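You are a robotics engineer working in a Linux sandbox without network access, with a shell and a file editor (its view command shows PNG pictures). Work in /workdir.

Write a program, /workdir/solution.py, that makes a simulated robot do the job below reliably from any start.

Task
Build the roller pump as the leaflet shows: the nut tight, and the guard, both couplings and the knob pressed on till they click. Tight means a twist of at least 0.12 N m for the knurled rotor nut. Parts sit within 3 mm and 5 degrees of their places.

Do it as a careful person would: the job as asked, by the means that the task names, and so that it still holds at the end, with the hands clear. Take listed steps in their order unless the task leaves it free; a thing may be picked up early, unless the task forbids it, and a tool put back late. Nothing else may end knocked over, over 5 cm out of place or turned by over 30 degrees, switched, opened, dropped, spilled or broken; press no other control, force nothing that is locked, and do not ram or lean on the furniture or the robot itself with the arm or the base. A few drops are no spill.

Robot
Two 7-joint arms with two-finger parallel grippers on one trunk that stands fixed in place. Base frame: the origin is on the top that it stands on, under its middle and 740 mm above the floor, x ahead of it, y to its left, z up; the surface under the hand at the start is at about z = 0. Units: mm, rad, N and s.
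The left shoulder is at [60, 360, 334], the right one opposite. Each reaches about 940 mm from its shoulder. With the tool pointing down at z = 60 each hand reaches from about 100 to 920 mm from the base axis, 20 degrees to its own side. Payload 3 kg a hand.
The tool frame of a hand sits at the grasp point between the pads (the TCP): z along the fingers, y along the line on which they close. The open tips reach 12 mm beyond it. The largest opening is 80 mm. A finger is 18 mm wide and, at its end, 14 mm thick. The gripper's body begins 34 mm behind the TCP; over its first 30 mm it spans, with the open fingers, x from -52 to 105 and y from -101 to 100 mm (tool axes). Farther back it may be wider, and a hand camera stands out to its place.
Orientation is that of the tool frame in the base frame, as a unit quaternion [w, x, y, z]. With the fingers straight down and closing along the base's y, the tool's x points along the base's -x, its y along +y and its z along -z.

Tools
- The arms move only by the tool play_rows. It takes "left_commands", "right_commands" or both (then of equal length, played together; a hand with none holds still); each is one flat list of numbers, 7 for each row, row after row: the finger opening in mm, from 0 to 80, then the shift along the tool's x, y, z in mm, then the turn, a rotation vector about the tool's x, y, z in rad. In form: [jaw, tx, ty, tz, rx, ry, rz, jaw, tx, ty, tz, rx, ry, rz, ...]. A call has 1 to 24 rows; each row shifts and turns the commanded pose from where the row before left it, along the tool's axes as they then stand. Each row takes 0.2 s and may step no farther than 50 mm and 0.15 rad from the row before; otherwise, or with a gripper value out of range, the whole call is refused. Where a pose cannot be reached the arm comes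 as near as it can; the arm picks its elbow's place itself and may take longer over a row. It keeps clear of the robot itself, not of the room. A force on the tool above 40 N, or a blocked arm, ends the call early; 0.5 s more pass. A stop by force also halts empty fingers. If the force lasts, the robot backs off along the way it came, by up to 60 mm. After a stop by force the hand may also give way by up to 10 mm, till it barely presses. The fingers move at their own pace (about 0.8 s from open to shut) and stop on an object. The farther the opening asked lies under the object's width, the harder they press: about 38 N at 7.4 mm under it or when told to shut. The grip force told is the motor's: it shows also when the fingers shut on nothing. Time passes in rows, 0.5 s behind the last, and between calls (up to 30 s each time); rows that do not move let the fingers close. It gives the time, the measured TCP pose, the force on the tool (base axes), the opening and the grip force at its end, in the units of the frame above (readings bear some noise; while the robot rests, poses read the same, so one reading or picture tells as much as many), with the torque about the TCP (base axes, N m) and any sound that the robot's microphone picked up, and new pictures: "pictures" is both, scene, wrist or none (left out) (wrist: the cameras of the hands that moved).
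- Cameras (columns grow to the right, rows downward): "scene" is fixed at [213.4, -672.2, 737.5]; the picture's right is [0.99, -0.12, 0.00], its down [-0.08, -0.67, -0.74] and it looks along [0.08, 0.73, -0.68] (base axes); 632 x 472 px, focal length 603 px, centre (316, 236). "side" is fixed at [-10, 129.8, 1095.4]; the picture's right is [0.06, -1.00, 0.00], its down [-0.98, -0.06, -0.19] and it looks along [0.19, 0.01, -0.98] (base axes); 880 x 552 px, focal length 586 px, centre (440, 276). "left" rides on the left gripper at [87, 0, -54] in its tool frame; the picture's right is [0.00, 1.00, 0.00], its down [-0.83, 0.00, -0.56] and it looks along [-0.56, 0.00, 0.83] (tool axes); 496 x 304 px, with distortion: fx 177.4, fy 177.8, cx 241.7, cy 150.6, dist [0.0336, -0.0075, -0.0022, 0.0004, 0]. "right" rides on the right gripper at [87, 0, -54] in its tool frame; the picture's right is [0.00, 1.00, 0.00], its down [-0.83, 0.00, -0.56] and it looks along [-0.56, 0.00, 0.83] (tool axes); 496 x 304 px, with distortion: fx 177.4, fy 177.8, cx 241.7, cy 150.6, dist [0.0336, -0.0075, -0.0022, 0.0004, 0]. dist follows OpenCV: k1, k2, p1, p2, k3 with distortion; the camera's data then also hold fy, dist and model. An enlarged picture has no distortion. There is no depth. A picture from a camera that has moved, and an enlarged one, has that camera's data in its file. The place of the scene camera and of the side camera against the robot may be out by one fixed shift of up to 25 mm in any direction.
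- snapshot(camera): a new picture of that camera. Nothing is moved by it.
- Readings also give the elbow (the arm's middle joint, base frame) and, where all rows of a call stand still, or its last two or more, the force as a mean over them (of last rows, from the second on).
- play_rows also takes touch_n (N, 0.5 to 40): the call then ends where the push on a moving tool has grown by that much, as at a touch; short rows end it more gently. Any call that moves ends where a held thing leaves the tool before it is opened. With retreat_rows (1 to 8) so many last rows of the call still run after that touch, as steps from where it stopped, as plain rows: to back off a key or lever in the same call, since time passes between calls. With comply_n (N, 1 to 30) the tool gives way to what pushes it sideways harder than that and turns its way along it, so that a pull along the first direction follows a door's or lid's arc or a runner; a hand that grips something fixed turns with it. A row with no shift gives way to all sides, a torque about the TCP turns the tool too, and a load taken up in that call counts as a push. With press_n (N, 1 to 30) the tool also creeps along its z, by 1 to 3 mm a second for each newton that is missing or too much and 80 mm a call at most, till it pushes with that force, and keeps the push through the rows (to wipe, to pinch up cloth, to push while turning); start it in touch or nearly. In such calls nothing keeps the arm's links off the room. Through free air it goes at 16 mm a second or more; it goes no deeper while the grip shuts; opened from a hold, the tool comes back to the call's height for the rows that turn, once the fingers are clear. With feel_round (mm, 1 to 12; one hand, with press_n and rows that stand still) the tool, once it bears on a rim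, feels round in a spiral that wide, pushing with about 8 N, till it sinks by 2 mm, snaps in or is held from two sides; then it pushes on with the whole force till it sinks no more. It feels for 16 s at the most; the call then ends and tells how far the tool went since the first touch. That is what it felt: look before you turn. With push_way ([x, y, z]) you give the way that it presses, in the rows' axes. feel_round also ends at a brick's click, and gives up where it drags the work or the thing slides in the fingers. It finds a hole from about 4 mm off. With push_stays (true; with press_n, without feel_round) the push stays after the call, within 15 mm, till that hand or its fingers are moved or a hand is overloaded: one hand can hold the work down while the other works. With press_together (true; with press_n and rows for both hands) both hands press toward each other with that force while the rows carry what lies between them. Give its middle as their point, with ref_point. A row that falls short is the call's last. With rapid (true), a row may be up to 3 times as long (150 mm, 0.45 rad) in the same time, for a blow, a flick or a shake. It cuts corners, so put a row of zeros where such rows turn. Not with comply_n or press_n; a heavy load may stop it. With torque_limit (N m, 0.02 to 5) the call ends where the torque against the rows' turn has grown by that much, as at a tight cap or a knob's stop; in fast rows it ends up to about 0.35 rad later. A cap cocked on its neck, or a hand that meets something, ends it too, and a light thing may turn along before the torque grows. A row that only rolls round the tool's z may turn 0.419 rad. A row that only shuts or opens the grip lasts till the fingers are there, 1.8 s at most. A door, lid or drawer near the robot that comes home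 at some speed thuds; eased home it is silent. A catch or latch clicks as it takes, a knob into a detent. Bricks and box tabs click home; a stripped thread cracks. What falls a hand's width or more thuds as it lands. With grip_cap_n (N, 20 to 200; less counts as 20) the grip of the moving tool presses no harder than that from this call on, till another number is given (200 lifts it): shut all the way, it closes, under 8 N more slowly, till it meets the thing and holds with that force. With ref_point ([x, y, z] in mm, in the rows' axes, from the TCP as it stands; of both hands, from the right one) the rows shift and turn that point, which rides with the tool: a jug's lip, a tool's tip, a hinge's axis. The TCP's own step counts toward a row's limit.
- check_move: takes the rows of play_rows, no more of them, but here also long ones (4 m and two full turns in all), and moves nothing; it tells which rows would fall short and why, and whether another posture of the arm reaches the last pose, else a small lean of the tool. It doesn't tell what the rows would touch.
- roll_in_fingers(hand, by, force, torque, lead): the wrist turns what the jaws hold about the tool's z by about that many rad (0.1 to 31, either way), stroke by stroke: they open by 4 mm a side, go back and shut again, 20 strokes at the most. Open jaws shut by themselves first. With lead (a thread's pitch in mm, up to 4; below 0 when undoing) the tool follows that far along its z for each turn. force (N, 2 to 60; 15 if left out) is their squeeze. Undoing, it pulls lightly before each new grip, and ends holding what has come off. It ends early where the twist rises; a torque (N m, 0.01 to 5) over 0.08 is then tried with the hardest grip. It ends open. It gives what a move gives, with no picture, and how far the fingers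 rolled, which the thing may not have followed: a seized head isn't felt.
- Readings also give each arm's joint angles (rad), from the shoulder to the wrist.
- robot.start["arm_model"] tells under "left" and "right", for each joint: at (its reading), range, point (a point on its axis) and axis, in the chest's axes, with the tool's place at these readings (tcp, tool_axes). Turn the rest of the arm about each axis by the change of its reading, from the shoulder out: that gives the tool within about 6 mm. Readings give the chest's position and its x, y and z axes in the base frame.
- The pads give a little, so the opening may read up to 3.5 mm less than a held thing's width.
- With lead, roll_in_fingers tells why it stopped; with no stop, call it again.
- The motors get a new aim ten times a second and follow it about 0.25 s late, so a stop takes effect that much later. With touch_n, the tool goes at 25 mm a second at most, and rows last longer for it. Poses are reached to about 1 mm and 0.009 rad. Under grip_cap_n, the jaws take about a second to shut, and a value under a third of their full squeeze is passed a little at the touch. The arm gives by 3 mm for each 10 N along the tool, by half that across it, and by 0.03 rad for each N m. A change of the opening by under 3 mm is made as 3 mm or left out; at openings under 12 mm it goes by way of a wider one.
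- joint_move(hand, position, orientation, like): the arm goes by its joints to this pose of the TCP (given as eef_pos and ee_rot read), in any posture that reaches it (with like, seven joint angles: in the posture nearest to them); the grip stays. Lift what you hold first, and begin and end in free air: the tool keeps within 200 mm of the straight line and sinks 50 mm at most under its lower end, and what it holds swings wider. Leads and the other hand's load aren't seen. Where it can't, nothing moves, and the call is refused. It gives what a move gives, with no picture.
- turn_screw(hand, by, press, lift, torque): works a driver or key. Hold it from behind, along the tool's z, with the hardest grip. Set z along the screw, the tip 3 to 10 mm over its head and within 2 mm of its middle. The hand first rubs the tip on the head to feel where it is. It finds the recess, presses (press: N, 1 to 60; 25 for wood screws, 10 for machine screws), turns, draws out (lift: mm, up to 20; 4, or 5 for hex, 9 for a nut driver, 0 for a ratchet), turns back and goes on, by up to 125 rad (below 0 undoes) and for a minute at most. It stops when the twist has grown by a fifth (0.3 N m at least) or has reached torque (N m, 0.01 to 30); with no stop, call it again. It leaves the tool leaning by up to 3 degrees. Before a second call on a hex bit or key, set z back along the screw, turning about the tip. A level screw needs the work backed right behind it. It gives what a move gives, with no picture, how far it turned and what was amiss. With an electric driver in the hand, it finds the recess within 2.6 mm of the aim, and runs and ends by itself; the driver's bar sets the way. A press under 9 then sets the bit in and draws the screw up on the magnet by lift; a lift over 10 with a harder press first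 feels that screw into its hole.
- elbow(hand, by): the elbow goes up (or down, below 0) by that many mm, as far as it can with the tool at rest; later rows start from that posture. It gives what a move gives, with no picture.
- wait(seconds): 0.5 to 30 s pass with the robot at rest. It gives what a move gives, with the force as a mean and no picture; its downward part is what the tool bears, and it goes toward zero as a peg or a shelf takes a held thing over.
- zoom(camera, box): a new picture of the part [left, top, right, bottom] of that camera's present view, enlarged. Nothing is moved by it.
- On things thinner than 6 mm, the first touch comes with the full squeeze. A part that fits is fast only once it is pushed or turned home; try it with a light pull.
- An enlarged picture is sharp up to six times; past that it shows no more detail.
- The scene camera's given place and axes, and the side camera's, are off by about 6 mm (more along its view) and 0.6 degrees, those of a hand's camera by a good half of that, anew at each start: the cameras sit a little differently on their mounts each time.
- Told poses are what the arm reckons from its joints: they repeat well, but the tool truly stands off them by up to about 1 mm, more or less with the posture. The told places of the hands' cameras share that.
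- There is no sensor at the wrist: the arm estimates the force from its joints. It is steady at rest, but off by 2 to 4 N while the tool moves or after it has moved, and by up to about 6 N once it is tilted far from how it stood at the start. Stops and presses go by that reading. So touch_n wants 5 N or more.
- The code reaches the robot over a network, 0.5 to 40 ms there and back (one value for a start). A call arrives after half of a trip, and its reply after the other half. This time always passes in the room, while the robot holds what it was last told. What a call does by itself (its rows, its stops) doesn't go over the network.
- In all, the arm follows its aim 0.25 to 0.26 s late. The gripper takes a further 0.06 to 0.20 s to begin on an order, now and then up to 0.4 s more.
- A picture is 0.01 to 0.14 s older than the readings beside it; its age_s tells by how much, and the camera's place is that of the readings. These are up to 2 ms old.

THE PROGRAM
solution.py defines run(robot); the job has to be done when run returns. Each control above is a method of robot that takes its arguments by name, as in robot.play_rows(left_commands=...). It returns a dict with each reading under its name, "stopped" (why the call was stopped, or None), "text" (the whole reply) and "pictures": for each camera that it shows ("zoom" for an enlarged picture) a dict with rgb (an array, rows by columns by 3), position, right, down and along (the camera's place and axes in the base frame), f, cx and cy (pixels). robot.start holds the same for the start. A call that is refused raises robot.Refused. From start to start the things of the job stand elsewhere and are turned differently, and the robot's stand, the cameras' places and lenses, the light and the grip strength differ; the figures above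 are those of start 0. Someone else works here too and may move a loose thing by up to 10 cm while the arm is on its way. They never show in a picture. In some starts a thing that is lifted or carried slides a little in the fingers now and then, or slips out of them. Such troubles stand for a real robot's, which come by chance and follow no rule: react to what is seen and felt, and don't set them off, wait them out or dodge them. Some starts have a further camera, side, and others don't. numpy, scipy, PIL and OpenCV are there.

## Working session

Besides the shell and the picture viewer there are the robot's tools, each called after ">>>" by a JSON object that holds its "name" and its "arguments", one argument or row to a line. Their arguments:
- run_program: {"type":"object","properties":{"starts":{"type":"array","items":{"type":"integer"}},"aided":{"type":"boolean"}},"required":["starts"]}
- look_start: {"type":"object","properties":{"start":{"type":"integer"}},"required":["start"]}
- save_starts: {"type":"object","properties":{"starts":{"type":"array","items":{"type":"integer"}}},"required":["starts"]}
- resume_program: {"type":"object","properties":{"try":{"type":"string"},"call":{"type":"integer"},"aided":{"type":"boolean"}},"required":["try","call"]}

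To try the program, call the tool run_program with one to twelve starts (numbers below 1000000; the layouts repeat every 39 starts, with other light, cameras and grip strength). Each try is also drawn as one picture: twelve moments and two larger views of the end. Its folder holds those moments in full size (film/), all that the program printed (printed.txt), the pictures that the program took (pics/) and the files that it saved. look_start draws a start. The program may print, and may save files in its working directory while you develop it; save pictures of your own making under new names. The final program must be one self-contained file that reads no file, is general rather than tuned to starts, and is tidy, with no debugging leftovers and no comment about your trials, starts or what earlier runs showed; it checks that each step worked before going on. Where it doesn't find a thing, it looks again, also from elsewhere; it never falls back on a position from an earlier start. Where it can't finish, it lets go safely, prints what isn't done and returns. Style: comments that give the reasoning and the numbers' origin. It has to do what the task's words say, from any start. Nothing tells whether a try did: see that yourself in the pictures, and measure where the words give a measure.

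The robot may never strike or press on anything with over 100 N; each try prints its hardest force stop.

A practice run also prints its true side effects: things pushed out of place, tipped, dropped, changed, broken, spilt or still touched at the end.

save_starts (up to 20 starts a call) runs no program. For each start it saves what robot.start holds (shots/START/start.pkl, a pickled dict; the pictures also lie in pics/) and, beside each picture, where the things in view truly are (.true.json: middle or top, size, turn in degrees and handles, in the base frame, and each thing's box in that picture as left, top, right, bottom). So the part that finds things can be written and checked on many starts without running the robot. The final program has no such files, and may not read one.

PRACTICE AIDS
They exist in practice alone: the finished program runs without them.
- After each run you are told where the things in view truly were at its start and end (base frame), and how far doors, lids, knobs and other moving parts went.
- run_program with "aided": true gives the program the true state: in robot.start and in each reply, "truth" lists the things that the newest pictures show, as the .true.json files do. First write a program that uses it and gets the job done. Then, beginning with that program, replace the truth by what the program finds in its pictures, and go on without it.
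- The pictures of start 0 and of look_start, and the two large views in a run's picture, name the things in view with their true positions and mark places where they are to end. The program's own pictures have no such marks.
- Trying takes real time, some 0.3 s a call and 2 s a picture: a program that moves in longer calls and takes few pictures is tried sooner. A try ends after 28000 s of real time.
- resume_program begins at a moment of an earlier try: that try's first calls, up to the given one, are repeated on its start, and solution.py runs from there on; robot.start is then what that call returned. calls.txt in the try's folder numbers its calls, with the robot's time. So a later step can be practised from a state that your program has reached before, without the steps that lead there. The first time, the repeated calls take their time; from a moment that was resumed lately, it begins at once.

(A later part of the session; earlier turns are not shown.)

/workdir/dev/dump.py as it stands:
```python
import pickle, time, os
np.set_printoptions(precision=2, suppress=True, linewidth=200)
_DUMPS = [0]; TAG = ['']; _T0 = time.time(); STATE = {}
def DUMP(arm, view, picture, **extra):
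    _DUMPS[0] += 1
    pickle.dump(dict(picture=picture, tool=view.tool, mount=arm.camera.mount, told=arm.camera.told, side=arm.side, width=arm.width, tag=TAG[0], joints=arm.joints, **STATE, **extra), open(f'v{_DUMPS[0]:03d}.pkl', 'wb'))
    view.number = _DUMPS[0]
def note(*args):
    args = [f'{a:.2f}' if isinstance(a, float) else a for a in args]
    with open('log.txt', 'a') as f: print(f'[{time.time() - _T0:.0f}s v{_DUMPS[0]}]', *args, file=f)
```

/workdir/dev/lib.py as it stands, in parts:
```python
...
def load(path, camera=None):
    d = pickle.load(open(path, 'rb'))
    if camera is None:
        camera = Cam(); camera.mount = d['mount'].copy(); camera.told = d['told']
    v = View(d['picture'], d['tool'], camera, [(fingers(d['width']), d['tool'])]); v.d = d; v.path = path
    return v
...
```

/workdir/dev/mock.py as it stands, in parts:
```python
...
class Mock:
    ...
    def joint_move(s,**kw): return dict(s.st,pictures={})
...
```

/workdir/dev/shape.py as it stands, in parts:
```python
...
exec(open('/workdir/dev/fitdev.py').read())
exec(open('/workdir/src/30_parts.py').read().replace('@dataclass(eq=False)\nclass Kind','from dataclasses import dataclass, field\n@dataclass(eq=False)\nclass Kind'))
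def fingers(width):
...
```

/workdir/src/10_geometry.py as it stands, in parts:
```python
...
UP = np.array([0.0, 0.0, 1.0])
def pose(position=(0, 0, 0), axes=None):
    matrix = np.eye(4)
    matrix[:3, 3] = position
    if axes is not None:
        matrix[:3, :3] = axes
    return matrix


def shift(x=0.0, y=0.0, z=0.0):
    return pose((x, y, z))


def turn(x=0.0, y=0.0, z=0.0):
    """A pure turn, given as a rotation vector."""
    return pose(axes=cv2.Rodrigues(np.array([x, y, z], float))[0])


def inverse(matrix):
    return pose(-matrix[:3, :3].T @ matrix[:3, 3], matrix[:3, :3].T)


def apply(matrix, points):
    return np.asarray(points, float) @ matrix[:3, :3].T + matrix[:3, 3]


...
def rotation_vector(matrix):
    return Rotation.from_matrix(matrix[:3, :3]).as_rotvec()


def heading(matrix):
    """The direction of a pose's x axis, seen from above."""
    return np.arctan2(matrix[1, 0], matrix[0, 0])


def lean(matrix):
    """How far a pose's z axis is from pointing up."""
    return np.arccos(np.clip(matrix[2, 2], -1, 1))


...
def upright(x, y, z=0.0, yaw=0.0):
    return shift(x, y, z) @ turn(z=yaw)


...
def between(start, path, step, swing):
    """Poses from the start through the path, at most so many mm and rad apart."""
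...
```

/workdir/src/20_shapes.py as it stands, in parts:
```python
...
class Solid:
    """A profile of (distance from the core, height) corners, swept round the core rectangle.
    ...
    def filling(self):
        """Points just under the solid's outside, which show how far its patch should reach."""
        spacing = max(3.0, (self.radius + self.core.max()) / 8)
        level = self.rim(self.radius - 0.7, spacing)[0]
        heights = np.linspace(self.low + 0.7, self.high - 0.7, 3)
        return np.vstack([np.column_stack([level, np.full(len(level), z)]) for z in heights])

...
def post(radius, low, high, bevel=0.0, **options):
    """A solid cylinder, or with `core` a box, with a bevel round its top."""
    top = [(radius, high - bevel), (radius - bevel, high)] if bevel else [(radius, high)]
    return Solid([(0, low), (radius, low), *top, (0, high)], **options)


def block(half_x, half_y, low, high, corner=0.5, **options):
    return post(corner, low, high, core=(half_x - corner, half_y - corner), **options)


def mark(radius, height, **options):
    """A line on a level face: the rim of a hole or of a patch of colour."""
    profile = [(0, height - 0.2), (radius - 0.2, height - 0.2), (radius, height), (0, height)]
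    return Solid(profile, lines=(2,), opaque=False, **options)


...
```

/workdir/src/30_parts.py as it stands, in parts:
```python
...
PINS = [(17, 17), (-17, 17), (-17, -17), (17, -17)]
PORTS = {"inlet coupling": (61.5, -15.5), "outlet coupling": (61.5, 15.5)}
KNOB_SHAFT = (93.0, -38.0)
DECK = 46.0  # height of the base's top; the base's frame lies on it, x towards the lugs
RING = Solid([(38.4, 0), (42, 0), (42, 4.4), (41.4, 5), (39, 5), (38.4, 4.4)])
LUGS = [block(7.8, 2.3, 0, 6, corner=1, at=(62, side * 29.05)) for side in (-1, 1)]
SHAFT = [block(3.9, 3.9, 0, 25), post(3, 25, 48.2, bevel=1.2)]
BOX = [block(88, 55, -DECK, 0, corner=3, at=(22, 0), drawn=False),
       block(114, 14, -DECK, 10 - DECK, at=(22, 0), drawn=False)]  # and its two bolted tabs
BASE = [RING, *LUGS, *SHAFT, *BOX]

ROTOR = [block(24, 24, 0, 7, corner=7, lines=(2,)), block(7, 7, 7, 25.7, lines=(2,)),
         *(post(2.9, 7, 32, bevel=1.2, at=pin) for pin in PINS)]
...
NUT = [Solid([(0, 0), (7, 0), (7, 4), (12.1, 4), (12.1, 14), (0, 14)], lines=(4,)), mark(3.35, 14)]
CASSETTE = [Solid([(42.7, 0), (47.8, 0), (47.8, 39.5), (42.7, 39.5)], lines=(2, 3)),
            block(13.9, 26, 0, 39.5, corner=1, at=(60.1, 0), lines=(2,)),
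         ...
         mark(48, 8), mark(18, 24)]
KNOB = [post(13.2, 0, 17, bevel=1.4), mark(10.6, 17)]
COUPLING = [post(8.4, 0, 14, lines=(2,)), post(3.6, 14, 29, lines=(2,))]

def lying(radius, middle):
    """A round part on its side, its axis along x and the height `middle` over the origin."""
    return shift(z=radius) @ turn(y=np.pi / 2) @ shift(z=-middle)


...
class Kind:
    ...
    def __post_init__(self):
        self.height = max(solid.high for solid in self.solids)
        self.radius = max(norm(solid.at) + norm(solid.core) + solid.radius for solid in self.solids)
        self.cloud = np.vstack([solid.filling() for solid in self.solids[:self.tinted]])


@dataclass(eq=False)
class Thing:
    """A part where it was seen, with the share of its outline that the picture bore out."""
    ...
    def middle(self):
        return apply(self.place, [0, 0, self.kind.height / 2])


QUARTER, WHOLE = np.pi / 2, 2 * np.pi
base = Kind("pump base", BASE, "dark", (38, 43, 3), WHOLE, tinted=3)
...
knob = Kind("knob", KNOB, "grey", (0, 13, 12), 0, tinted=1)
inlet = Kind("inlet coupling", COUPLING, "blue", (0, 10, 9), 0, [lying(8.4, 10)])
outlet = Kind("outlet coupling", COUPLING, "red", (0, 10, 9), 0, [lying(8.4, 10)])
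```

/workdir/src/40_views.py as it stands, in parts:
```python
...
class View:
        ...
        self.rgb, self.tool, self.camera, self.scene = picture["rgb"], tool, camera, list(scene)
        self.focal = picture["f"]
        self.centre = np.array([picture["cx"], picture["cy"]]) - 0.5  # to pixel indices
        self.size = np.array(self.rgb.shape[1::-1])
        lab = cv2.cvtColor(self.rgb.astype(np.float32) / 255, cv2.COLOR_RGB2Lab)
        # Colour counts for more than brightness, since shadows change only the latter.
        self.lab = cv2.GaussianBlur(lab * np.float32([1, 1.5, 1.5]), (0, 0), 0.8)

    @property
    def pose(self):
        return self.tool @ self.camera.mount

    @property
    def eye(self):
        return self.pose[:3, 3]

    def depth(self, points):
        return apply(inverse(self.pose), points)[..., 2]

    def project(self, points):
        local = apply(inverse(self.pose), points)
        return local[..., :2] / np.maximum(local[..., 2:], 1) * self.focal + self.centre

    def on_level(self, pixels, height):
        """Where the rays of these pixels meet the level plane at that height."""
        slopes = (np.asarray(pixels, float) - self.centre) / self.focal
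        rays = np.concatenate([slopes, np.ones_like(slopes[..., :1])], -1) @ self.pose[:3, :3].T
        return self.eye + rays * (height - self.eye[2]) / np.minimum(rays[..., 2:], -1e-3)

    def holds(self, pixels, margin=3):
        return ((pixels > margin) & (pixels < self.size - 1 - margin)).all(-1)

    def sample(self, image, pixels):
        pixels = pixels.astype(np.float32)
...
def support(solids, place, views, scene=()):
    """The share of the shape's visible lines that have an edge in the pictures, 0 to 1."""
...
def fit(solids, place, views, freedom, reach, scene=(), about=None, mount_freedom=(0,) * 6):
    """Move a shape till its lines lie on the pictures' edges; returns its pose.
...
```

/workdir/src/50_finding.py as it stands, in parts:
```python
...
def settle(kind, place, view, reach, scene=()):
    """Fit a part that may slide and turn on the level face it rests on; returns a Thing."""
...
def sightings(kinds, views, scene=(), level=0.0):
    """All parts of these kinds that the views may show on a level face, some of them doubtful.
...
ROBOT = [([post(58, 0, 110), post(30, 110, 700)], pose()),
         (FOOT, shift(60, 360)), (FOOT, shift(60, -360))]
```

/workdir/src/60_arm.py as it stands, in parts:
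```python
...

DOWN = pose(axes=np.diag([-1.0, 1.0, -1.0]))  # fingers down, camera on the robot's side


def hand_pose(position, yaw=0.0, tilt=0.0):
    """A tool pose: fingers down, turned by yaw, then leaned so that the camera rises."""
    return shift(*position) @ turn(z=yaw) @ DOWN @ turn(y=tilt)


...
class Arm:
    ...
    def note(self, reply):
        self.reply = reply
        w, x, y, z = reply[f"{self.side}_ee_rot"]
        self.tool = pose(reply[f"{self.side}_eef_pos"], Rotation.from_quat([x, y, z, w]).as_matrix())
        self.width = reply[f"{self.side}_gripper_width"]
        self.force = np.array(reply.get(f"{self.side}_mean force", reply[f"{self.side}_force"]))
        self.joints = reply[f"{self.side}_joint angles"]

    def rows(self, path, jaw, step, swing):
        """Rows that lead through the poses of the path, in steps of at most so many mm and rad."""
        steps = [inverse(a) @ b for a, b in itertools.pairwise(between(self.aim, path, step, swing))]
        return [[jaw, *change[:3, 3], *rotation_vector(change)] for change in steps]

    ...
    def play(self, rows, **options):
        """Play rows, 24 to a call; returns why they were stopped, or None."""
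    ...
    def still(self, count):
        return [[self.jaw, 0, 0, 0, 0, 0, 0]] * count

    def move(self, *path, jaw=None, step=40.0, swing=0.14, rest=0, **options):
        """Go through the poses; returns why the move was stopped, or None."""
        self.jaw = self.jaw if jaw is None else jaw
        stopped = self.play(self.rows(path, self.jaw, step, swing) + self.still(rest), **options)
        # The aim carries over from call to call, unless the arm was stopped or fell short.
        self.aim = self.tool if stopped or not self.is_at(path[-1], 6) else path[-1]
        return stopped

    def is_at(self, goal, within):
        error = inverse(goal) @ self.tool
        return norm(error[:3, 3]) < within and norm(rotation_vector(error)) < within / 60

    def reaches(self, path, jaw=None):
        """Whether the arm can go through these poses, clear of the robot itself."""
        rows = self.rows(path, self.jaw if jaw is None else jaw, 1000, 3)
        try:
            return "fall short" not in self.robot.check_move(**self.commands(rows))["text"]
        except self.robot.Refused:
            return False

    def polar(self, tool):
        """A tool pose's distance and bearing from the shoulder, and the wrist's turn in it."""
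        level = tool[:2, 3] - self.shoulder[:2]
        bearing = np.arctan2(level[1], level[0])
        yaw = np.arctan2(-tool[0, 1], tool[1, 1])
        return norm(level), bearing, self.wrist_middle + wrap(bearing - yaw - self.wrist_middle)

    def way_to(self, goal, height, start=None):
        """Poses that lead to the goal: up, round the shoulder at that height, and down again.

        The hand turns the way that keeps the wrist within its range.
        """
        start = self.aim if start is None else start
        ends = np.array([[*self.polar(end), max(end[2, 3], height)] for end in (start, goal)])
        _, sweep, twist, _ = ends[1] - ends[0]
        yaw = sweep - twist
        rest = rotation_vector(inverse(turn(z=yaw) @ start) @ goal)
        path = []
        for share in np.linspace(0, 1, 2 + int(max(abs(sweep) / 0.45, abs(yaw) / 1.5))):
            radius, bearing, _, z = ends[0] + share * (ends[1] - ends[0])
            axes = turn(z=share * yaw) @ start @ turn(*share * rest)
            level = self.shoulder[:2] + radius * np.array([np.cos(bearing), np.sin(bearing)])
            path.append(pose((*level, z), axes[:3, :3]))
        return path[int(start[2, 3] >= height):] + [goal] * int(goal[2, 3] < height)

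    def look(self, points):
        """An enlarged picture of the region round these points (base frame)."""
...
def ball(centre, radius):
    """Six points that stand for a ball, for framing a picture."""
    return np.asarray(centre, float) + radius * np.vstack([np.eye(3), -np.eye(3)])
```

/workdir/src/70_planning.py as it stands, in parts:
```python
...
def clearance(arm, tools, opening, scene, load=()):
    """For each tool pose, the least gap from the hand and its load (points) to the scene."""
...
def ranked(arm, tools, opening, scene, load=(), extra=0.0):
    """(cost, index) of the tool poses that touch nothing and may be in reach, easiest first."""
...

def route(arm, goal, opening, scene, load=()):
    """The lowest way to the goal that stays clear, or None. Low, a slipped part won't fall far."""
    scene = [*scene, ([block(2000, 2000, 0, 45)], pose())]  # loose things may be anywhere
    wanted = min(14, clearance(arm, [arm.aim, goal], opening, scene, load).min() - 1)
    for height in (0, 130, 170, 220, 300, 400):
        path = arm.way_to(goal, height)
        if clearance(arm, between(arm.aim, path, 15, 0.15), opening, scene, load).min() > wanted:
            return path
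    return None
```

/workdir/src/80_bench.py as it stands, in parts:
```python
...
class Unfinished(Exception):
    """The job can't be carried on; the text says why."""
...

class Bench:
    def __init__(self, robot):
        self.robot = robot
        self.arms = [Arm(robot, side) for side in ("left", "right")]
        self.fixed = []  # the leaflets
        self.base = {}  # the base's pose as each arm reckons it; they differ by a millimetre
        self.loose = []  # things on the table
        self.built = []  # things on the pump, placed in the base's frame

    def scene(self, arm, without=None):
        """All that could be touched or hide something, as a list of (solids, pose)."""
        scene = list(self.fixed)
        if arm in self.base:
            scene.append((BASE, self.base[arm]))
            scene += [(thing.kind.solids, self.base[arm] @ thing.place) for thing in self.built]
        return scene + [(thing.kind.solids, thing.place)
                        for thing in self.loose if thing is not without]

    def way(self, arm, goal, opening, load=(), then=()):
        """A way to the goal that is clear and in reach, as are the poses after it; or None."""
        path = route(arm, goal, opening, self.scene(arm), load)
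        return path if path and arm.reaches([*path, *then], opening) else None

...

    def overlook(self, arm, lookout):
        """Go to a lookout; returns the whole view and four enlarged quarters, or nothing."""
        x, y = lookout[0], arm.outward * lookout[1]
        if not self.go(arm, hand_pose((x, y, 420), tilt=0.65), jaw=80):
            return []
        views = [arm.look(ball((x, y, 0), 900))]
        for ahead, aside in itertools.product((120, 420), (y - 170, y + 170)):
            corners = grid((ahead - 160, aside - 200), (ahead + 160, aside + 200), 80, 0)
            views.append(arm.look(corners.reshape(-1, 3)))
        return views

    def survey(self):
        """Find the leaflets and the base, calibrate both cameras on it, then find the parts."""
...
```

View /tmp/a.png

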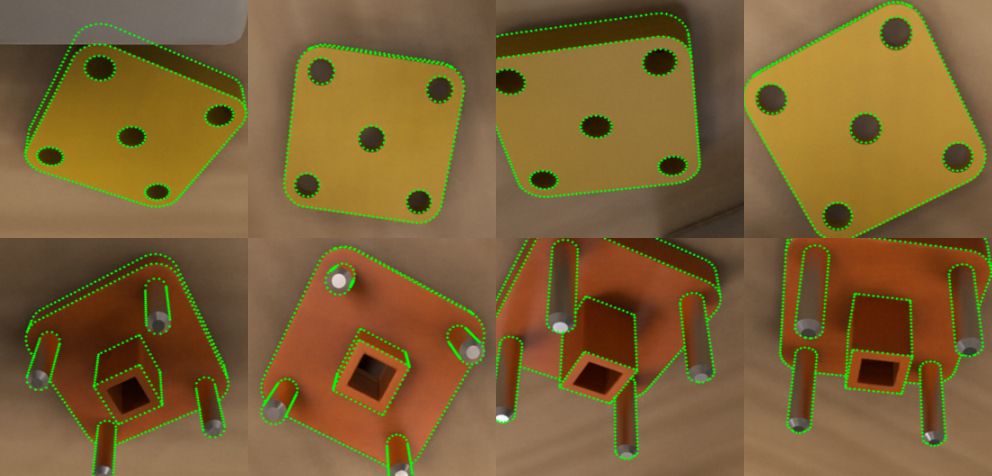

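```bash
cd /workdir && python3 - <<'E'
import re
p='src/30_parts.py'; s=open(p).read()
s=s.replace("KNOB_SHAFT = (93.0, -38.0)","KNOB_SHAFT = (94.0, -36.0)")
s=s.replace('''BOX = [block(88, 55, -DECK, 0, corner=3, at=(22, 0), drawn=False),
       block(114, 14, -DECK, 10 - DECK, at=(22, 0), drawn=False)]  # and its two bolted tabs
BASE = [RING, *LUGS, *SHAFT, *BOX]
''','''BOX = [block(90, 56, -DECK, 0, corner=3, at=(22, 0), drawn=False),
       block(114, 14, -DECK, 10 - DECK, at=(22, 0), drawn=False)]  # and its two bolted tabs
DIAL = [post(5.8, 0, 2.2, bevel=0.4, at=KNOB_SHAFT), post(3, 2.2, 13.5, bevel=1.2, at=KNOB_SHAFT)]
BASE = [RING, *LUGS, *SHAFT, *DIAL, *BOX]
''')
a=s.index("ROTOR = ["); b=s.index("CASSETTE = [")
s=s[:a]+'''ROTOR = [block(24, 24, 0, 8, corner=7, lines=(2,)), block(6.9, 6.9, 8, 26.6, lines=(2,)),
         *(post(2.9, 8, 32.7, bevel=1.2, at=pin) for pin in PINS)]
ROLLER = [post(10, 0, 18, lines=(2,)), mark(4.4, 18)]
PLATE = [block(24, 24, 0, 8, corner=7, lines=(2,)),
         *(mark(3.65, 8, at=at) for at in [(0, 0), *PINS])]
NUT = [Solid([(0, 0), (7, 0), (7, 3.7), (12.05, 3.7), (12.05, 14), (0, 14)], lines=(4,)),
       mark(3.4, 14)]
'''+s[b:]
a=s.index("KNOB = [post"); b=s.index("def lying")
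s=s[:a]+'''KNOB = [post(13.1, 0, 17.4, bevel=1.4), mark(10, 17.5)]
COUPLING = [post(8.45, 0, 13, lines=(1, 2)),
            Solid([(0, 13), (2.9, 13), (2.9, 18), (4, 18), (2.9, 23), (4, 23), (2.8, 29), (0, 29)],
                  lines=(3, 5, 6))]


'''+s[b:]
s=s.replace('''        self.cloud = np.vstack([solid.filling() for solid in self.solids[:self.tinted]])
''','''        self.cloud = np.vstack([solid.filling() for solid in self.solids[:self.tinted]])
        self.hull = np.vstack([solid.filling() for solid in self.solids])
''')
s=s.replace("[lying(8.4, 10)]","[lying(8.45, 10)]")
open(p,'w').write(s)
E
cat > /tmp/m.py <<'E'
import json,glob,numpy as np
names={}
for s in range(39):
    th={}
    for p in glob.glob(f'/workdir/shots/{s}/pics/*.true.json'):
        for t in json.load(open(p))['things']: th[(t['name'],tuple(t['centre']))]=t
    for t in th.values(): names.setdefault(t['name'],[]).append((*t['centre'],*t['size']))
for n,v in sorted(names.items(),key=lambda x:-len(x[1])):
    v=np.array(v); print(f'{n:28s}',len(v),'x',v[:,0].min(),v[:,0].max(),'|y|',abs(v[:,1]).min(),abs(v[:,1]).max(),'size',np.median(v[:,3:],0))
E
python3 /tmp/m.py
```

```text
nylon roller                 156 x 26.0 498.0 |y| 2.0 477.0 size [20. 20. 18.]
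pump rotor                   39 x 93.0 540.0 |y| 1.0 394.0 size [48. 48. 32.]
rotor plate                  39 x 152.0 500.0 |y| 16.0 416.0 size [48. 48.  8.]
hose cassette                39 x 71.0 453.0 |y| 0.0 382.0 size [122.  96.  49.]
knurled rotor nut            39 x 11.0 508.0 |y| 2.0 413.0 size [24. 24. 14.]
rotor guard                  39 x 65.0 494.0 |y| 107.0 531.0 size [96. 96. 24.]
inlet coupling               39 x 140.0 513.0 |y| 15.0 404.0 size [17. 17. 29.]
pump leaflet                 39 x 514.0 627.0 |y| 0.0 223.0 size [420. 193. 265.]
outlet coupling              38 x 107.0 512.0 |y| 2.0 507.0 size [17. 17. 29.]
speed knob                   38 x 40.0 533.0 |y| 44.0 531.0 size [26. 26. 17.]
thumb nut                    37 x 310.0 360.0 |y| 255.0 720.0 size [24. 24. 18.]
reading knob                 17 x 385.0 435.0 |y| 540.0 740.0 size [19. 19. 17.]
```

```bash
cd /workdir && python3 - <<'E'
p='src/60_arm.py'; s=open(p).read()
a=s.index("    def move(self, *path"); b=s.index("    def is_at(self")
s=s[:a]+'''    def move(self, *path, jaw=None, step=40.0, swing=0.14, rest=0, **options):
        """Go through the poses; returns why the move was stopped, or None."""
        self.jaw = self.jaw if jaw is None else jaw
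        stopped = self.play(self.rows(path, self.jaw, step, swing) + self.still(rest), **options)
        # The aim carries over from call to call, unless the arm was stopped or fell short.
        self.aim = self.tool if stopped or not self.is_at(path[-1], 2.5) else path[-1]
        return stopped

    def ease(self, goal, step=4.0):
        """Go gently near things, stopping at a touch; returns whether the move was stopped.

        The drives stop up to 0.7 mm short, and by the same while they keep their direction, so
        the hand aims off by as much as it missed last time.
        """
        return self.move(goal @ inverse(self.tool) @ self.aim, step=step, swing=0.05,
                         touch_n=TOUCH)

    def set_jaw(self, jaw):
        self.jaw = jaw
        self.play(self.still(1))

    def press(self, force, seconds, **options):
        """Push straight down with that force, then ease off; returns what was heard."""
        self.play(self.still(int(seconds * 5)), press_n=force,
                  push_way=[float(value) for value in -self.tool[2, :3]], **options)
        text, pushed = self.reply["text"], self.tool
        note('   press', force, options, self.tool[:3, 3], self.force, SHORT(text))  #DEV
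        # The aim is left as far below the tool as the arm gives, 0.3 mm for each newton.
        self.aim = pushed if self.reply["stopped"] else shift(z=-0.3 * self.force[2]) @ pushed
        self.move(pushed)
        return text

'''+s[b:]
s=s.replace('''DOWN = pose(axes=np.diag([-1.0, 1.0, -1.0]))  # fingers down, camera on the robot's side
''','''DOWN = pose(axes=np.diag([-1.0, 1.0, -1.0]))  # fingers down, camera on the robot's side
TOUCH = 8.0  # N: twice what the force reading is off by in a move
''')
s=s.replace('''    def polar(self, tool):''','''    @property
    def twisted(self):
        """Whether the upper arm or the forearm has rolled round so far that little is in reach."""
        return max(abs(self.joints[2]), abs(self.joints[4])) > 1.5

    def untwist(self, goal):
        """Go to a high pose by the joints, ending with the elbow up and the forearm straight."""
        self.move(shift(z=max(goal[2, 3] - self.aim[2, 3], 0)) @ self.aim)
        x, y, z, w = Rotation.from_matrix(goal[:3, :3]).as_quat().tolist()
        try:
            self.note(self.robot.joint_move(
                hand=self.side, position=goal[:3, 3].tolist(), orientation=[w, x, y, z],
                like=[float(self.polar(goal)[1]), 0, 0, 2.2, 0, 1.0, float(self.polar(goal)[2])]))
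            self.aim = self.tool
        except self.robot.Refused as refusal:
            print(f"The {self.side} arm could not change its posture: {refusal}")

    def polar(self, tool):''')
open(p,'w').write(s)

p='src/80_bench.py'; s=open(p).read()
a=s.index("    def scene(self"); b=s.index("    def overlook(")
s=s[:a]+'''    def scene(self, arm, *without):
        """All that could be touched or hide something, as a list of (solids, pose)."""
        scene = list(self.fixed)
        if arm in self.base:
            scene += [(thing.kind.solids, self.base[arm] @ thing.place)
                      for thing in self.built if thing not in without]
        return scene + [(thing.kind.solids, thing.place)
                        for thing in self.loose if thing not in without]

    def table(self, arm):
        """The table's height as this arm reckons it."""
        return self.base[arm][2, 3] - DECK

    def go(self, arm, goal, jaw=None, load=(), insist=False):
        """Travel through free air; returns whether the hand arrived."""
        opening = arm.width if jaw is None else max(jaw, arm.width)
        path = route(arm, goal, opening, self.scene(arm), load)
        if path and arm.reaches(path, opening):
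            return not arm.move(*path, jaw=jaw, rest=1) and arm.is_at(goal, 4)
        if insist:
            note('   go: insisting', arm.side, bool(path), goal[:3, 3], arm.joints)  #DEV
            arm.untwist(parking(arm))
            return self.go(arm, goal, jaw, load)
        return False

    def use(self, arm):
        """Swing the other arm out of the way, and give this one a posture with room to move."""
        for each in self.arms:
            if each.twisted or each is not arm and not (
                    each.is_at(parking(each), 10) or self.go(each, parking(each))):
                note('   untwist', each.side, each.joints)  #DEV
                each.untwist(parking(each))

'''+s[b:]
s=s.replace('''class Bench:
''','''def parking(arm):
    """A pose out at the arm's side, high over the table, where the other arm can pass it."""
    return hand_pose((210, arm.outward * 760, 420), arm.outward * 1.2)


class Bench:
''')
s=s.replace('''        self.built = []  # things on the pump, placed in the base's frame
''','''        self.built = [Thing(base, pose())]  # the pump so far, placed in the base's frame
''')
open(p,'w').write(s)
E
cat >> dev/dump.py <<'E'
def SHORT(text):
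    return ' | '.join(l.strip() for l in text.split('\n') if l.strip() and not l.startswith(('left_', 'right_', 'chest', 'clock')))[:420]
E
grep -n "text" -r runs/004*/printed.txt 2>/dev/null | head -3; ls runs | tr '\n' ' '; grep -rh -i -m3 "sound\|heard" runs/*/printed.txt | sort | uniq -c | sort -rn | head -5 | cut -c1-300
```

```text
003_start0 004_start0 005_start1 006_start0 007_start0 008_start0 009_start0 009_start4 009_start8 010_start0 010_start4 010_start8 011_start1 012_start14 012_start19 012_start2 012_start20 012_start23 012_start35 012_start38 012_start4 012_start8 012_start9 013_start15 014_start15 015_start12 015_start7 
```

```bash
cd /workdir && python3 - <<'E'
p='src/70_planning.py'; s=open(p).read()
a=s.index("def route(")
s=s[:a]+'''def route(arm, start, goal, opening, scene, load=()):
    """The lowest way to the goal that stays clear, or None. Low, a slipped part won't fall far."""
    scene = [*scene, ([block(2000, 2000, 0, 45)], pose())]  # loose things may be anywhere
    wanted = min(14, clearance(arm, [start, goal], opening, scene, load).min() - 1)
    for height in (0, 130, 170, 220, 300, 400):
        path = arm.way(start, goal, height)
        if clearance(arm, between(start, path, 15, 0.15), opening, scene, load).min() > wanted:
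            return path
    return None


'''
open(p,'w').write(s)
p='src/60_arm.py'; s=open(p).read()
s=s.replace("def way_to(self, goal, height, start=None):","def way(self, start, goal, height):").replace("        start = self.aim if start is None else start\n","")
open(p,'w').write(s)
p='src/80_bench.py'; s=open(p).read()
s=s.replace("route(arm, goal, opening","route(arm, arm.aim, goal, opening")
open(p,'w').write(s)
E
cat > src/85_grips.py <<'E'


# ---------------------------------------------------------------------------------------------
# Grips
# ---------------------------------------------------------------------------------------------

ROUND = np.arange(24) * np.pi / 12
SQUARE, EITHER_WAY = ROUND[::6], ROUND[::12]
SPARE = 12.0  # the jaws come this much wider than the part
RELEASE = 4.0  # and let go this much wider, since there is little room on the pump

# Where the pads take a standing part: the point between the finger tips, the part's width there,
# and the hand's turns. Each leaves the fingers clear of the pump when the part is home.
PINCHES = {rotor: ((0, 0, 10), 13.8, SQUARE), roller: ((0, 0, 3), 20, ROUND),
           plate: ((0, 0, 1.4), 48, SQUARE), nut: ((0, 0, 3), 24, ROUND),
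           cassette: ((60, 0, 24), 52, EITHER_WAY), guard: ((0, 0, 10), 36, ROUND),
           knob: ((0, 0, 3), 26, ROUND)}


@dataclass(eq=False)
class Grip:
    """A tool pose in the frame of a part, the width between the pads, and how little it's liked."""
    tool: np.ndarray
    width: float
    cost: float = 0.0


def grip_pose(point, yaw, tilt):
    """The tool pose that has the pads over the point, and their lowest corner level with it.

    A pad is taken as a square of 18 mm, with its middle 3 mm beyond the TCP.
    """
    return shift(z=9 * (np.cos(tilt) + abs(np.sin(tilt)))) @ hand_pose(point, yaw, tilt) @ shift(z=-3)


def is_lying(thing):
    return 0.5 < lean(thing.place) < 2.6


def fitting_grips(thing):
    """Grips with which a part can go straight to its seat.

    A lying part is taken with the hand leaning towards its top, so that the hand leans the other
    way, and no farther than the table allows, when the part stands upright.
    """
    if not is_lying(thing):
        point, width, yaws = PINCHES[thing.kind]
        return [Grip(grip_pose(point, yaw, 0), width) for yaw in yaws]
    radius = thing.kind.solids[0].radius
    axis = thing.place[:3, 2]
    ground = inverse(thing.place) @ upright(*thing.place[:3, 3] - radius * UP, np.arctan2(axis[1], axis[0]))
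    return [Grip(ground @ grip_pose((12, 0, 1.4), 0, tilt), 2 * radius, cost)
            for tilt, cost in ((0.85, 0), (0.7, 0.5), (0.55, 1))]


def hover(tool):
    """Where the camera has a clear view of what the fingers would take at this pose."""
    return shift(z=35) @ tool @ shift(z=-45)
E
cat > src/90_job.py <<'E'


# ---------------------------------------------------------------------------------------------
# The job
# ---------------------------------------------------------------------------------------------

class Mishap(Exception):
    """One try at a step went wrong; it may be tried again."""


@dataclass
class Step:
    kind: Kind
    host: Kind  # the part that it goes on
    seat: tuple  # where it ends, in the host's frame
    gates: tuple  # heights over the seat at which it has to be in line with a pin or a rim
    force: float = 8.0


STEPS = [Step(rotor, base, (0, 0, 1.5), (46.7, 23.5)),
         *(Step(roller, rotor, (*pin, 8), (24.7,)) for pin in PINS),
         Step(plate, rotor, (0, 0, 26.6), (20.1, 6.1)),
         Step(nut, plate, (0, 0, 8), (12.1,)),
         Step(cassette, base, (0, 0, 0), (50, 6)),
         Step(guard, cassette, (0, 0, 34.5), (16, 5), 25),
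         Step(knob, base, (*KNOB_SHAFT, 2.2), (11.3,), 25),
         Step(outlet, cassette, (*PORTS[outlet.name], 40.5), (8.5,), 25),
         Step(inlet, cassette, (*PORTS[inlet.name], 40.5), (8.5,), 25)]


@dataclass
class Plan:
    cost: float
    arm: Arm
    thing: Thing
    grip: Grip
    goal: np.ndarray  # the part's pose at the end


class Job(Bench):
    def part_of_pump(self, kind):
        return next(thing for thing in self.built if thing.kind is kind)

    def seats(self, arm, step):
        """The poses in which the step's part may end."""
        seat = self.base[arm] @ self.part_of_pump(step.host).place @ shift(*step.seat)
        yaws = np.arange(0, WHOLE - 0.01, step.kind.period) if step.kind.period else ROUND
        return np.array([seat @ turn(z=yaw) for yaw in yaws])

    def options(self, arm, thing, grips, goals):
        """Plans for bringing the thing to one of the goals that touch nothing, easiest first."""
        plans = []
        for width in {grip.width for grip in grips}:
            alike = [grip for grip in grips if grip.width == width]
            picks = ranked(arm, [thing.place @ grip.tool for grip in alike], width + SPARE,
                           self.scene(arm), extra=[grip.cost for grip in alike])
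            for cost, i in picks[:12]:
                ends = ranked(arm, goals @ alike[i].tool, width + RELEASE, self.scene(arm, thing))
                plans += [Plan(cost + more, arm, thing, alike[i], goals[j]) for more, j in ends[:3]]
        return sorted(plans, key=lambda plan: plan.cost)

    def feasible(self, plan, height):
        """Whether the arm can carry out the plan, coming down on the goal from that height."""
        arm, opening = plan.arm, plan.grip.width + SPARE
        take, put = plan.thing.place @ plan.grip.tool, plan.goal @ plan.grip.tool
        down = [hover(take), shift(z=35) @ take, take]
        if clearance(arm, between(down[0], down[1:], 12, 1), opening, self.scene(arm)).min() < 1:
            return False
        there = route(arm, arm.aim, down[0], opening, self.scene(arm))
        over = route(arm, shift(z=60) @ take, shift(z=height) @ put, opening,
                     self.scene(arm, plan.thing), apply(inverse(plan.grip.tool), plan.thing.kind.hull))
        return there and over and arm.reaches(
            [*there, *down[1:], shift(z=60) @ take, *over, put], opening)

    def choose(self, options, height):
        """The first plan that can be carried out, from a list of plans for each arm."""
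        for plans in sorted(filter(None, options), key=lambda plans: plans[0].cost):
            self.use(plans[0].arm)
            for k, plan in enumerate(plans[:30]):
                if self.feasible(plan, height):
                    note('  plan', plan.arm.side, k, len(plans), plan.cost, plan.thing.middle)  #DEV
                    return plan
        note('  no plan', [[round(p.cost, 1) for p in plans[:5]] for plans in options])  #DEV
        return None

    def pick(self, plan):
        """Take the thing from the table; returns its pose in the tool frame."""
        arm, thing, grip, kind = plan.arm, plan.thing, plan.grip, plan.thing.kind
        if not self.go(arm, hover(thing.place @ grip.tool), jaw=grip.width + SPARE, insist=True):
            raise Mishap(f"the {kind.name} could not be reached")
        scene = self.scene(arm, thing)
        TAG[0] = 'pick ' + kind.name; STATE['place'] = thing.place  #DEV
        views = [arm.look(ball(thing.middle, kind.radius + 16))]
        seen = settle(kind, thing.place, views[0], 6, scene)
        note('  hover', seen.middle - thing.middle, seen.score)  #DEV
        if seen.score < 0.45:
            self.loose.remove(thing)
            whole = arm.look(ball(thing.middle, 900))
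            self.loose += sightings([kind], [whole], scene + ROBOT)
            raise Mishap(f"the {kind.name} is not where it was")
        thing.place = seen.place
        take = thing.place @ grip.tool
        arm.move(shift(z=35) @ take)
        if arm.ease(shift(z=12) @ take) or arm.ease(take) and not arm.is_at(take, 2):
            raise Mishap(f"the fingers met something on their way to the {kind.name}")
        STATE['place'] = thing.place  #DEV
        views.append(arm.look(ball(thing.middle, kind.radius + 12)))
        turns = 0.03 if kind.period or is_lying(thing) else 0
        place = fit(kind.solids, thing.place, views, (1, 1, 1, 0, 0, turns), 1.5, scene,
                    about=shift(*thing.middle))
        note('  down', place[:3, 3] - thing.place[:3, 3], [round(support(kind.solids, place, [v], scene), 2) for v in views], (inverse(take) @ arm.tool)[:3, 3])  #DEV
        arm.set_jaw(0)
        hold = inverse(arm.tool) @ place
        # The pads bring the part to their middle, and its faces in line with theirs.
        askew = hold @ grip.tool
        hold = shift(askew[0, 3], 0, askew[2, 3]) @ turn(y=rotation_vector(askew)[1]) @ inverse(grip.tool)
        note('  gripped', arm.width, hold[:3, 3])  #DEV
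        STATE['hold'] = hold; TAG[0] = 'gripped ' + kind.name; arm.look(ball(thing.middle, kind.radius + 12))  #DEV
        if abs(arm.width - grip.width + 1) > 2.5:
            raise Mishap(f"the fingers did not close on the {kind.name}")
        self.loose.remove(thing)
        arm.move(shift(z=60) @ arm.aim, step=20)
        return hold

    def insert(self, plan, step, hold):
        arm, kind = plan.arm, step.kind
        host = self.part_of_pump(step.host)
        seat = inverse(self.base[arm] @ host.place) @ plan.goal
        host_place = self.base[arm] @ host.place

        def tool_at(height):
            return host_place @ shift(z=height) @ seat @ inverse(hold)

        if not self.go(arm, tool_at(step.gates[0] + 25), load=apply(hold, kind.hull), insist=True):
            raise Mishap(f"the {kind.name} could not be brought over the pump")
        for gate in step.gates:
            arm.ease(tool_at(gate + 6))
            TAG[0] = 'gate ' + kind.name; STATE['place'] = host_place  #DEV
            view = arm.look(np.vstack([apply(arm.tool @ hold, 1.15 * kind.hull),
                                       ball(apply(host_place @ seat, (0, 0, 0)), 30)]))
            others = self.scene(arm, host)
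            held = fit(kind.solids, view.tool @ hold, [view], (1, 0.3, 0.2, 0.005, 0.02, 0.005), 2,
                       [*others, (host.kind.solids, host_place)], about=view.tool)
            others.append((kind.solids, held))
            turns = 0.05 if host.kind in (rotor, plate) else 0.005
            seen = fit(host.kind.solids, host_place, [view], (1, 1, 0.5, 0, 0, turns), 2.5, others)
            note('  gate', gate, 'held', (inverse(view.tool) @ held)[:3, 3] - hold[:3, 3], np.degrees(rotation_vector(inverse(view.tool) @ held @ inverse(hold))), support(kind.solids, held, [view], others[:-1]), 'host', seen[:3, 3] - host_place[:3, 3], np.degrees(heading(inverse(host_place) @ seen)), support(host.kind.solids, seen, [view], others))  #DEV
            hold, host_place = inverse(view.tool) @ held, seen
            arm.ease(tool_at(gate + 2.5), step=2)
            stopped = arm.ease(tool_at(max(gate - 5, 0)), step=1.5)
            note('  passed', (inverse(host_place @ seat) @ arm.tool @ hold)[:3, 3], arm.force, stopped)  #DEV
        if not stopped:
            stopped = arm.ease(tool_at(0), step=2)
        note('  in', (inverse(host_place @ seat) @ arm.tool @ hold)[:3, 3], arm.force, stopped, SHORT(arm.reply['text']))  #DEV
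        arm.press(step.force, 3)
        note('  pressed', (inverse(host_place @ seat) @ arm.tool @ hold)[:3, 3], arm.force)  #DEV
        if kind is nut:
            for _ in range(4):
                arm.note(self.robot.roll_in_fingers(hand=arm.side, by=25, force=15, torque=0.18, lead=1))
                arm.aim, arm.jaw = arm.tool, round(arm.width)
                note('  rolled', (inverse(host_place @ seat) @ arm.tool @ hold)[:3, 3], arm.width, arm.reply['stopped'], SHORT(arm.reply['text']), list(arm.reply))  #DEV
                arm.look(ball(apply(host_place @ seat, (0, 0, 5)), 35))  #DEV
                if arm.reply["stopped"] or 'twist' in arm.reply['text']:
                    break
        else:
            arm.set_jaw(plan.grip.width + RELEASE)
        arm.move(shift(z=35) @ arm.aim, step=15)
        arm.move(arm.aim @ shift(z=-30), jaw=min(plan.grip.width + 30, 80), rest=3)
        TAG[0] = 'check ' + kind.name; STATE['place'] = host_place @ seat  #DEV
        view = arm.look(ball(apply(host_place @ seat, (0, 0, kind.height / 2)), kind.radius + 20))
        others = self.scene(arm)
        place = fit(kind.solids, host_place @ seat, [view], (0.3, 0.3, 3, 0, 0, 0.05 if kind.period else 0), 3, others)
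        note('  check', (inverse(host_place @ seat) @ place)[:3, 3], support(kind.solids, place, [view], others))  #DEV
        self.built.append(Thing(kind, host.place @ seat))

    def seek(self, kind):
        return max((thing for thing in self.loose if thing.kind is kind), key=lambda thing: thing.score)

    def carry_out(self, step):
        for _ in range(3):
            try:
                note(step.kind.name)  #DEV
                thing = self.seek(step.kind)
                grips = fitting_grips(thing)
                plan = self.choose([self.options(arm, thing, grips, self.seats(arm, step))
                                    for arm in self.arms], step.gates[0] + 25)
                if not plan:
                    raise Unfinished("no plan")
                return self.insert(plan, step, self.pick(plan))
            except Mishap as mishap:
                note('  MISHAP', mishap)  #DEV
        raise Unfinished(f"the {step.kind.name} could not be fitted")


def run(robot):
    job = Job(robot)
    try:
        job.survey()
        note('loose', [(t.kind.name, *t.middle[:2].round().tolist(), round(float(t.score), 2)) for t in job.loose])  #DEV
        for step in STEPS:
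            job.carry_out(step)
    except Unfinished as reason:
        print(reason)
    job.use(None)
E
python3 dev/build.py dev; cat dev/mock.py; cat > /tmp/m.py <<'E'
import json,glob,numpy as np
for s in range(39):
    th={}
    for p in glob.glob(f'/workdir/shots/{s}/pics/*.true.json'):
        for t in json.load(open(p))['things']: th[(t['name'],tuple(t['centre']))]=t
    d=[(min(np.hypot(t['centre'][0]-60,t['centre'][1]-y) for y in(-360,360)),t['name']) for t in th.values() if t['name'] not in('thumb nut','reading knob','pump leaflet')]
    print(s,[(int(a),n.split()[-1]) for a,n in sorted(d) if a<235],end='; ')
E
python3 /tmp/m.py
```

```text
"""Smoke test: perfect motion, blank pictures."""
import pickle, numpy as np, runpy, os, sys, tempfile
from scipy.spatial.transform import Rotation as Rot
class Refused(Exception): pass
class Mock:
    Refused=Refused
    def __init__(s,n=0):
        s.start=pickle.load(open(f'/workdir/shots/{n}/start.pkl','rb')); s.st={k:v for k,v in s.start.items() if k!='pictures'}; s.n=0
        import json; s.start['truth']=json.load(open(f'/workdir/shots/{n}/pics/000_side.true.json'))['things']
    def R(s,h): w,x,y,z=s.st[h+'_ee_rot']; return Rot.from_quat([x,y,z,w]).as_matrix()
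    def play_rows(s,pictures='none',**kw):
        s.n+=1
        for h in('left','right'):
            if h+'_commands' in kw:
                rows=np.reshape(kw[h+'_commands'],(-1,7)); assert 1<=len(rows)<=24
                p=np.array(s.st[h+'_eef_pos']); R=s.R(h)
                for r in rows:
                    assert np.linalg.norm(r[1:4])<=50 and (np.linalg.norm(r[4:])<=0.15 or abs(r[4])+abs(r[5])<1e-9 and abs(r[6])<=0.419) and 0<=r[0]<=80,r
                    p=p+R@r[1:4]; R=R@Rot.from_rotvec(r[4:]).as_matrix()
                q=Rot.from_matrix(R).as_quat(); s.st[h+'_eef_pos']=list(p); s.st[h+'_ee_rot']=[q[3],*q[:3]]; s.st[h+'_gripper_width']=rows[-1,0]
        return dict(s.st,pictures={})
    def check_move(s,**kw): return dict(text='every row is in reach')
    def joint_move(s,**kw): return dict(s.st,pictures={})
    def wait(s,**kw): return dict(s.st,pictures={})
    def zoom(s,camera,box):
        assert 0<=box[0]<box[2]<=496 and 0<=box[1]<box[3]<=304,box
        R=s.R(camera); k=496/(box[2]-box[0])
        return dict(pictures=dict(zoom=dict(rgb=np.random.randint(100,104,(305,496,3)).astype(np.uint8),position=s.st[camera+'_eef_pos']+R@[87,0,-54],right=R@[0,1,0],down=R@[-.827,0,-.562],along=R@[-.562,0,.827],f=177*k,cx=(242-box[0])*k,cy=(151-box[1])*k)))
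if __name__=='__main__':
    g=runpy.run_path('/workdir/solution.py'); os.chdir(tempfile.mkdtemp()); m=Mock(int(sys.argv[1]) if sys.argv[1:] else 0); g['run'](m); print('mock ok',m.n)
0 [(134, 'plate'), (200, 'coupling'), (206, 'roller')]; 1 [(188, 'knob')]; 2 [(167, 'coupling')]; 3 [(158, 'plate'), (197, 'guard')]; 4 [(123, 'roller'), (200, 'guard'), (216, 'cassette')]; 5 [(115, 'coupling'), (210, 'guard')]; 6 [(166, 'rotor'), (208, 'guard'), (232, 'nut')]; 7 [(209, 'guard'), (213, 'nut'), (219, 'plate')]; 8 [(114, 'nut'), (132, 'knob'), (198, 'roller'), (222, 'guard')]; 9 [(149, 'coupling'), (149, 'guard')]; 10 [(140, 'plate'), (150, 'roller'), (214, 'guard'), (220, 'rotor')]; 11 [(184, 'roller'), (216, 'rotor')]; 12 [(187, 'cassette'), (199, 'rotor')]; 13 [(203, 'coupling'), (206, 'roller')]; 14 [(193, 'guard'), (215, 'rotor'), (222, 'plate')]; 15 [(151, 'plate'), (187, 'roller'), (229, 'guard')]; 16 [(131, 'coupling'), (196, 'roller'), (206, 'rotor')]; 17 [(187, 'rotor'), (228, 'nut'), (231, 'guard')]; 18 []; 19 [(153, 'plate'), (156, 'roller'), (209, 'knob'), (227, 'rotor')]; 20 [(131, 'plate'), (166, 'roller'), (172, 'coupling'), (198, 'roller')]; 21 [(132, 'roller'), (160, 'nut'), (219, 'guard'), (231, 'roller')]; 22 [(178, 'nut'), (230, 'roller')]; 23 [(156, 'guard'), (163, 'roller')]; 24 [(137, 'nut'), (190, 'rotor'), (202, 'coupling')]; 25 [(176, 'guard')]; 26 [(152, 'roller'), (179, 'guard')]; 27 [(164, 'rotor'), (221, 'guard')]; 28 [(184, 'plate')]; 29 [(217, 'knob')]; 30 [(134, 'roller'), (183, 'guard'), (192, 'rotor')]; 31 [(153, 'roller'), (223, 'knob')]; 32 [(198, 'knob'), (214, 'guard')]; 33 [(136, 'roller'), (204, 'roller')]; 34 [(175, 'roller'), (215, 'coupling'), (215, 'nut')]; 35 [(162, 'roller'), (182, 'rotor'), (185, 'roller'), (196, 'knob'), (198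, 'roller'), (202, 'guard'), (222, 'coupling'), (227, 'roller')]; 36 [(217, 'roller'), (223, 'guard')]; 37 []; 38 [(161, 'roller'), (213, 'guard')]; 
```

>>> {"name": "run_program", "arguments": {
  "starts": [18,37]
}}

```text
start 18: the program ran to its end; ended at 481 s after 258 calls; force stops 0; side effects: none; picture: runs/016_start18/film.png
truly, at the start (base frame, mm): pump rotor middle [339.0, 247.0, 16.0], turned 129.0 degrees; nylon roller middle [330.0, 126.0, 9.0], turned 169.0 degrees; nylon roller middle [141.0, -31.0, 9.0], turned -136.0 degrees; nylon roller middle [439.0, 300.0, 9.0], turned -150.0 degrees; nylon roller middle [180.0, -91.0, 9.0], turned -159.0 degrees; rotor plate middle [399.0, 137.0, 4.0], turned -29.0 degrees; hose cassette middle [404.0, -25.0, 25.0], turned 98.0 degrees; knurled rotor nut middle [258.0, 129.0, 7.0], turned 86.0 degrees; rotor guard middle [405.0, -203.0, 12.0], turned -116.0 degrees; inlet coupling middle [469.0, -307.0, 9.0], turned -7.0 degrees; outlet coupling middle [512.0, -369.0, 9.0], turned 110.0 degrees; speed knob middle [354.0, -378.0, 9.0], turned -11.0 degrees; pump leaflet middle [615.0, -46.0, 133.0], turned -89.0 degrees; thumb nut middle [360.0, 455.0, 9.0], turned 90.0 degrees; thumb nut middle [360.0, 520.0, 9.0], turned 90.0 degrees; reading knob middle [435.0, 540.0, 9.0], turned 90.0 degrees
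truly, at the end (base frame, mm): pump rotor middle [275.0, -28.0, 64.0], turned 93.0 degrees; nylon roller middle [257.0, -12.0, 65.0], turned -161.0 degrees; nylon roller middle [291.0, -10.0, 65.0], turned -73.0 degrees; nylon roller middle [293.0, -44.0, 65.0], turned -135.0 degrees; nylon roller middle [259.0, -46.0, 65.0], turned -113.0 degrees; rotor plate middle [276.0, -28.0, 78.0], turned 3.0 degrees; hose cassette middle [404.0, -25.0, 25.0], turned 98.0 degrees; knurled rotor nut middle [275.0, -28.0, 90.0], turned -119.0 degrees; rotor guard middle [405.0, -203.0, 12.0], turned -116.0 degrees; inlet coupling middle [469.0, -307.0, 9.0], turned -7.0 degrees; outlet coupling middle [512.0, -369.0, 9.0], turned 110.0 degrees; speed knob middle [354.0, -378.0, 9.0], turned -11.0 degrees; pond sample flask middle [190.0, -805.0, 9.0], turned -86.0 degrees; meter chassis middle [275.0, 750.0, 32.0], turned -90.0 degrees; filtered sample flask middle [290.0, -805.0, 9.0], turned -95.0 degrees; meter cover middle [405.0, 750.0, 23.0], turned -90.0 degrees
no plan

start 37: the program ran to its end; ended at 482 s after 267 calls; force stops 3, the hardest at 40 N; side effects: none; picture: runs/016_start37/film.png
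truly, at the start (base frame, mm): pump rotor middle [345.0, 226.0, 16.0], turned -54.0 degrees; nylon roller middle [457.0, 356.0, 9.0], turned -153.0 degrees; nylon roller middle [412.0, 54.0, 9.0], turned -72.0 degrees; nylon roller middle [458.0, 288.0, 9.0], turned -22.0 degrees; nylon roller middle [219.0, 104.0, 9.0], turned -53.0 degrees; rotor plate middle [305.0, 313.0, 4.0], turned 113.0 degrees; hose cassette middle [421.0, -52.0, 25.0], turned -93.0 degrees; knurled rotor nut middle [336.0, 89.0, 7.0], turned 106.0 degrees; rotor guard middle [396.0, -255.0, 12.0], turned -8.0 degrees; inlet coupling middle [352.0, -404.0, 9.0], turned -34.0 degrees; outlet coupling middle [210.0, -173.0, 9.0], turned -134.0 degrees; speed knob middle [440.0, -154.0, 9.0], turned -120.0 degrees; pump leaflet middle [598.0, 28.0, 133.0], turned -93.0 degrees; thumb nut middle [360.0, 455.0, 9.0], turned 90.0 degrees; reading knob middle [435.0, 540.0, 9.0], turned 90.0 degrees; thumb nut middle [360.0, 520.0, 9.0], turned 90.0 degrees
truly, at the end (base frame, mm): pump rotor middle [275.0, -28.0, 64.0], turned -90.0 degrees; nylon roller middle [258.0, -45.0, 65.0], turned 116.0 degrees; nylon roller middle [292.0, -12.0, 65.0], turned -100.0 degrees; nylon roller middle [291.0, -45.0, 65.0], turned -6.0 degrees; rotor plate middle [275.0, -29.0, 78.0], turned 90.0 degrees; hose cassette middle [386.0, -63.0, 25.0], turned -67.0 degrees; knurled rotor nut middle [275.0, -28.0, 90.0], turned 90.0 degrees; speed knob middle [440.0, -154.0, 9.0], turned -120.0 degrees; pond sample flask middle [190.0, -805.0, 9.0], turned -86.0 degrees; meter chassis middle [275.0, 750.0, 32.0], turned -90.0 degrees; filtered sample flask middle [290.0, -805.0, 9.0], turned -95.0 degrees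; meter cover middle [405.0, 750.0, 23.0], turned -90.0 degrees; optics block middle [286.0, 920.0, 10.0], turned -90.0 degrees
truly, parts that move: white sample box inner wall turns from 90 (shut) to 0 (open) degrees: -0 at the start, -0 to -0 on the way, -0 at the end
the cassette could not be fitted
```

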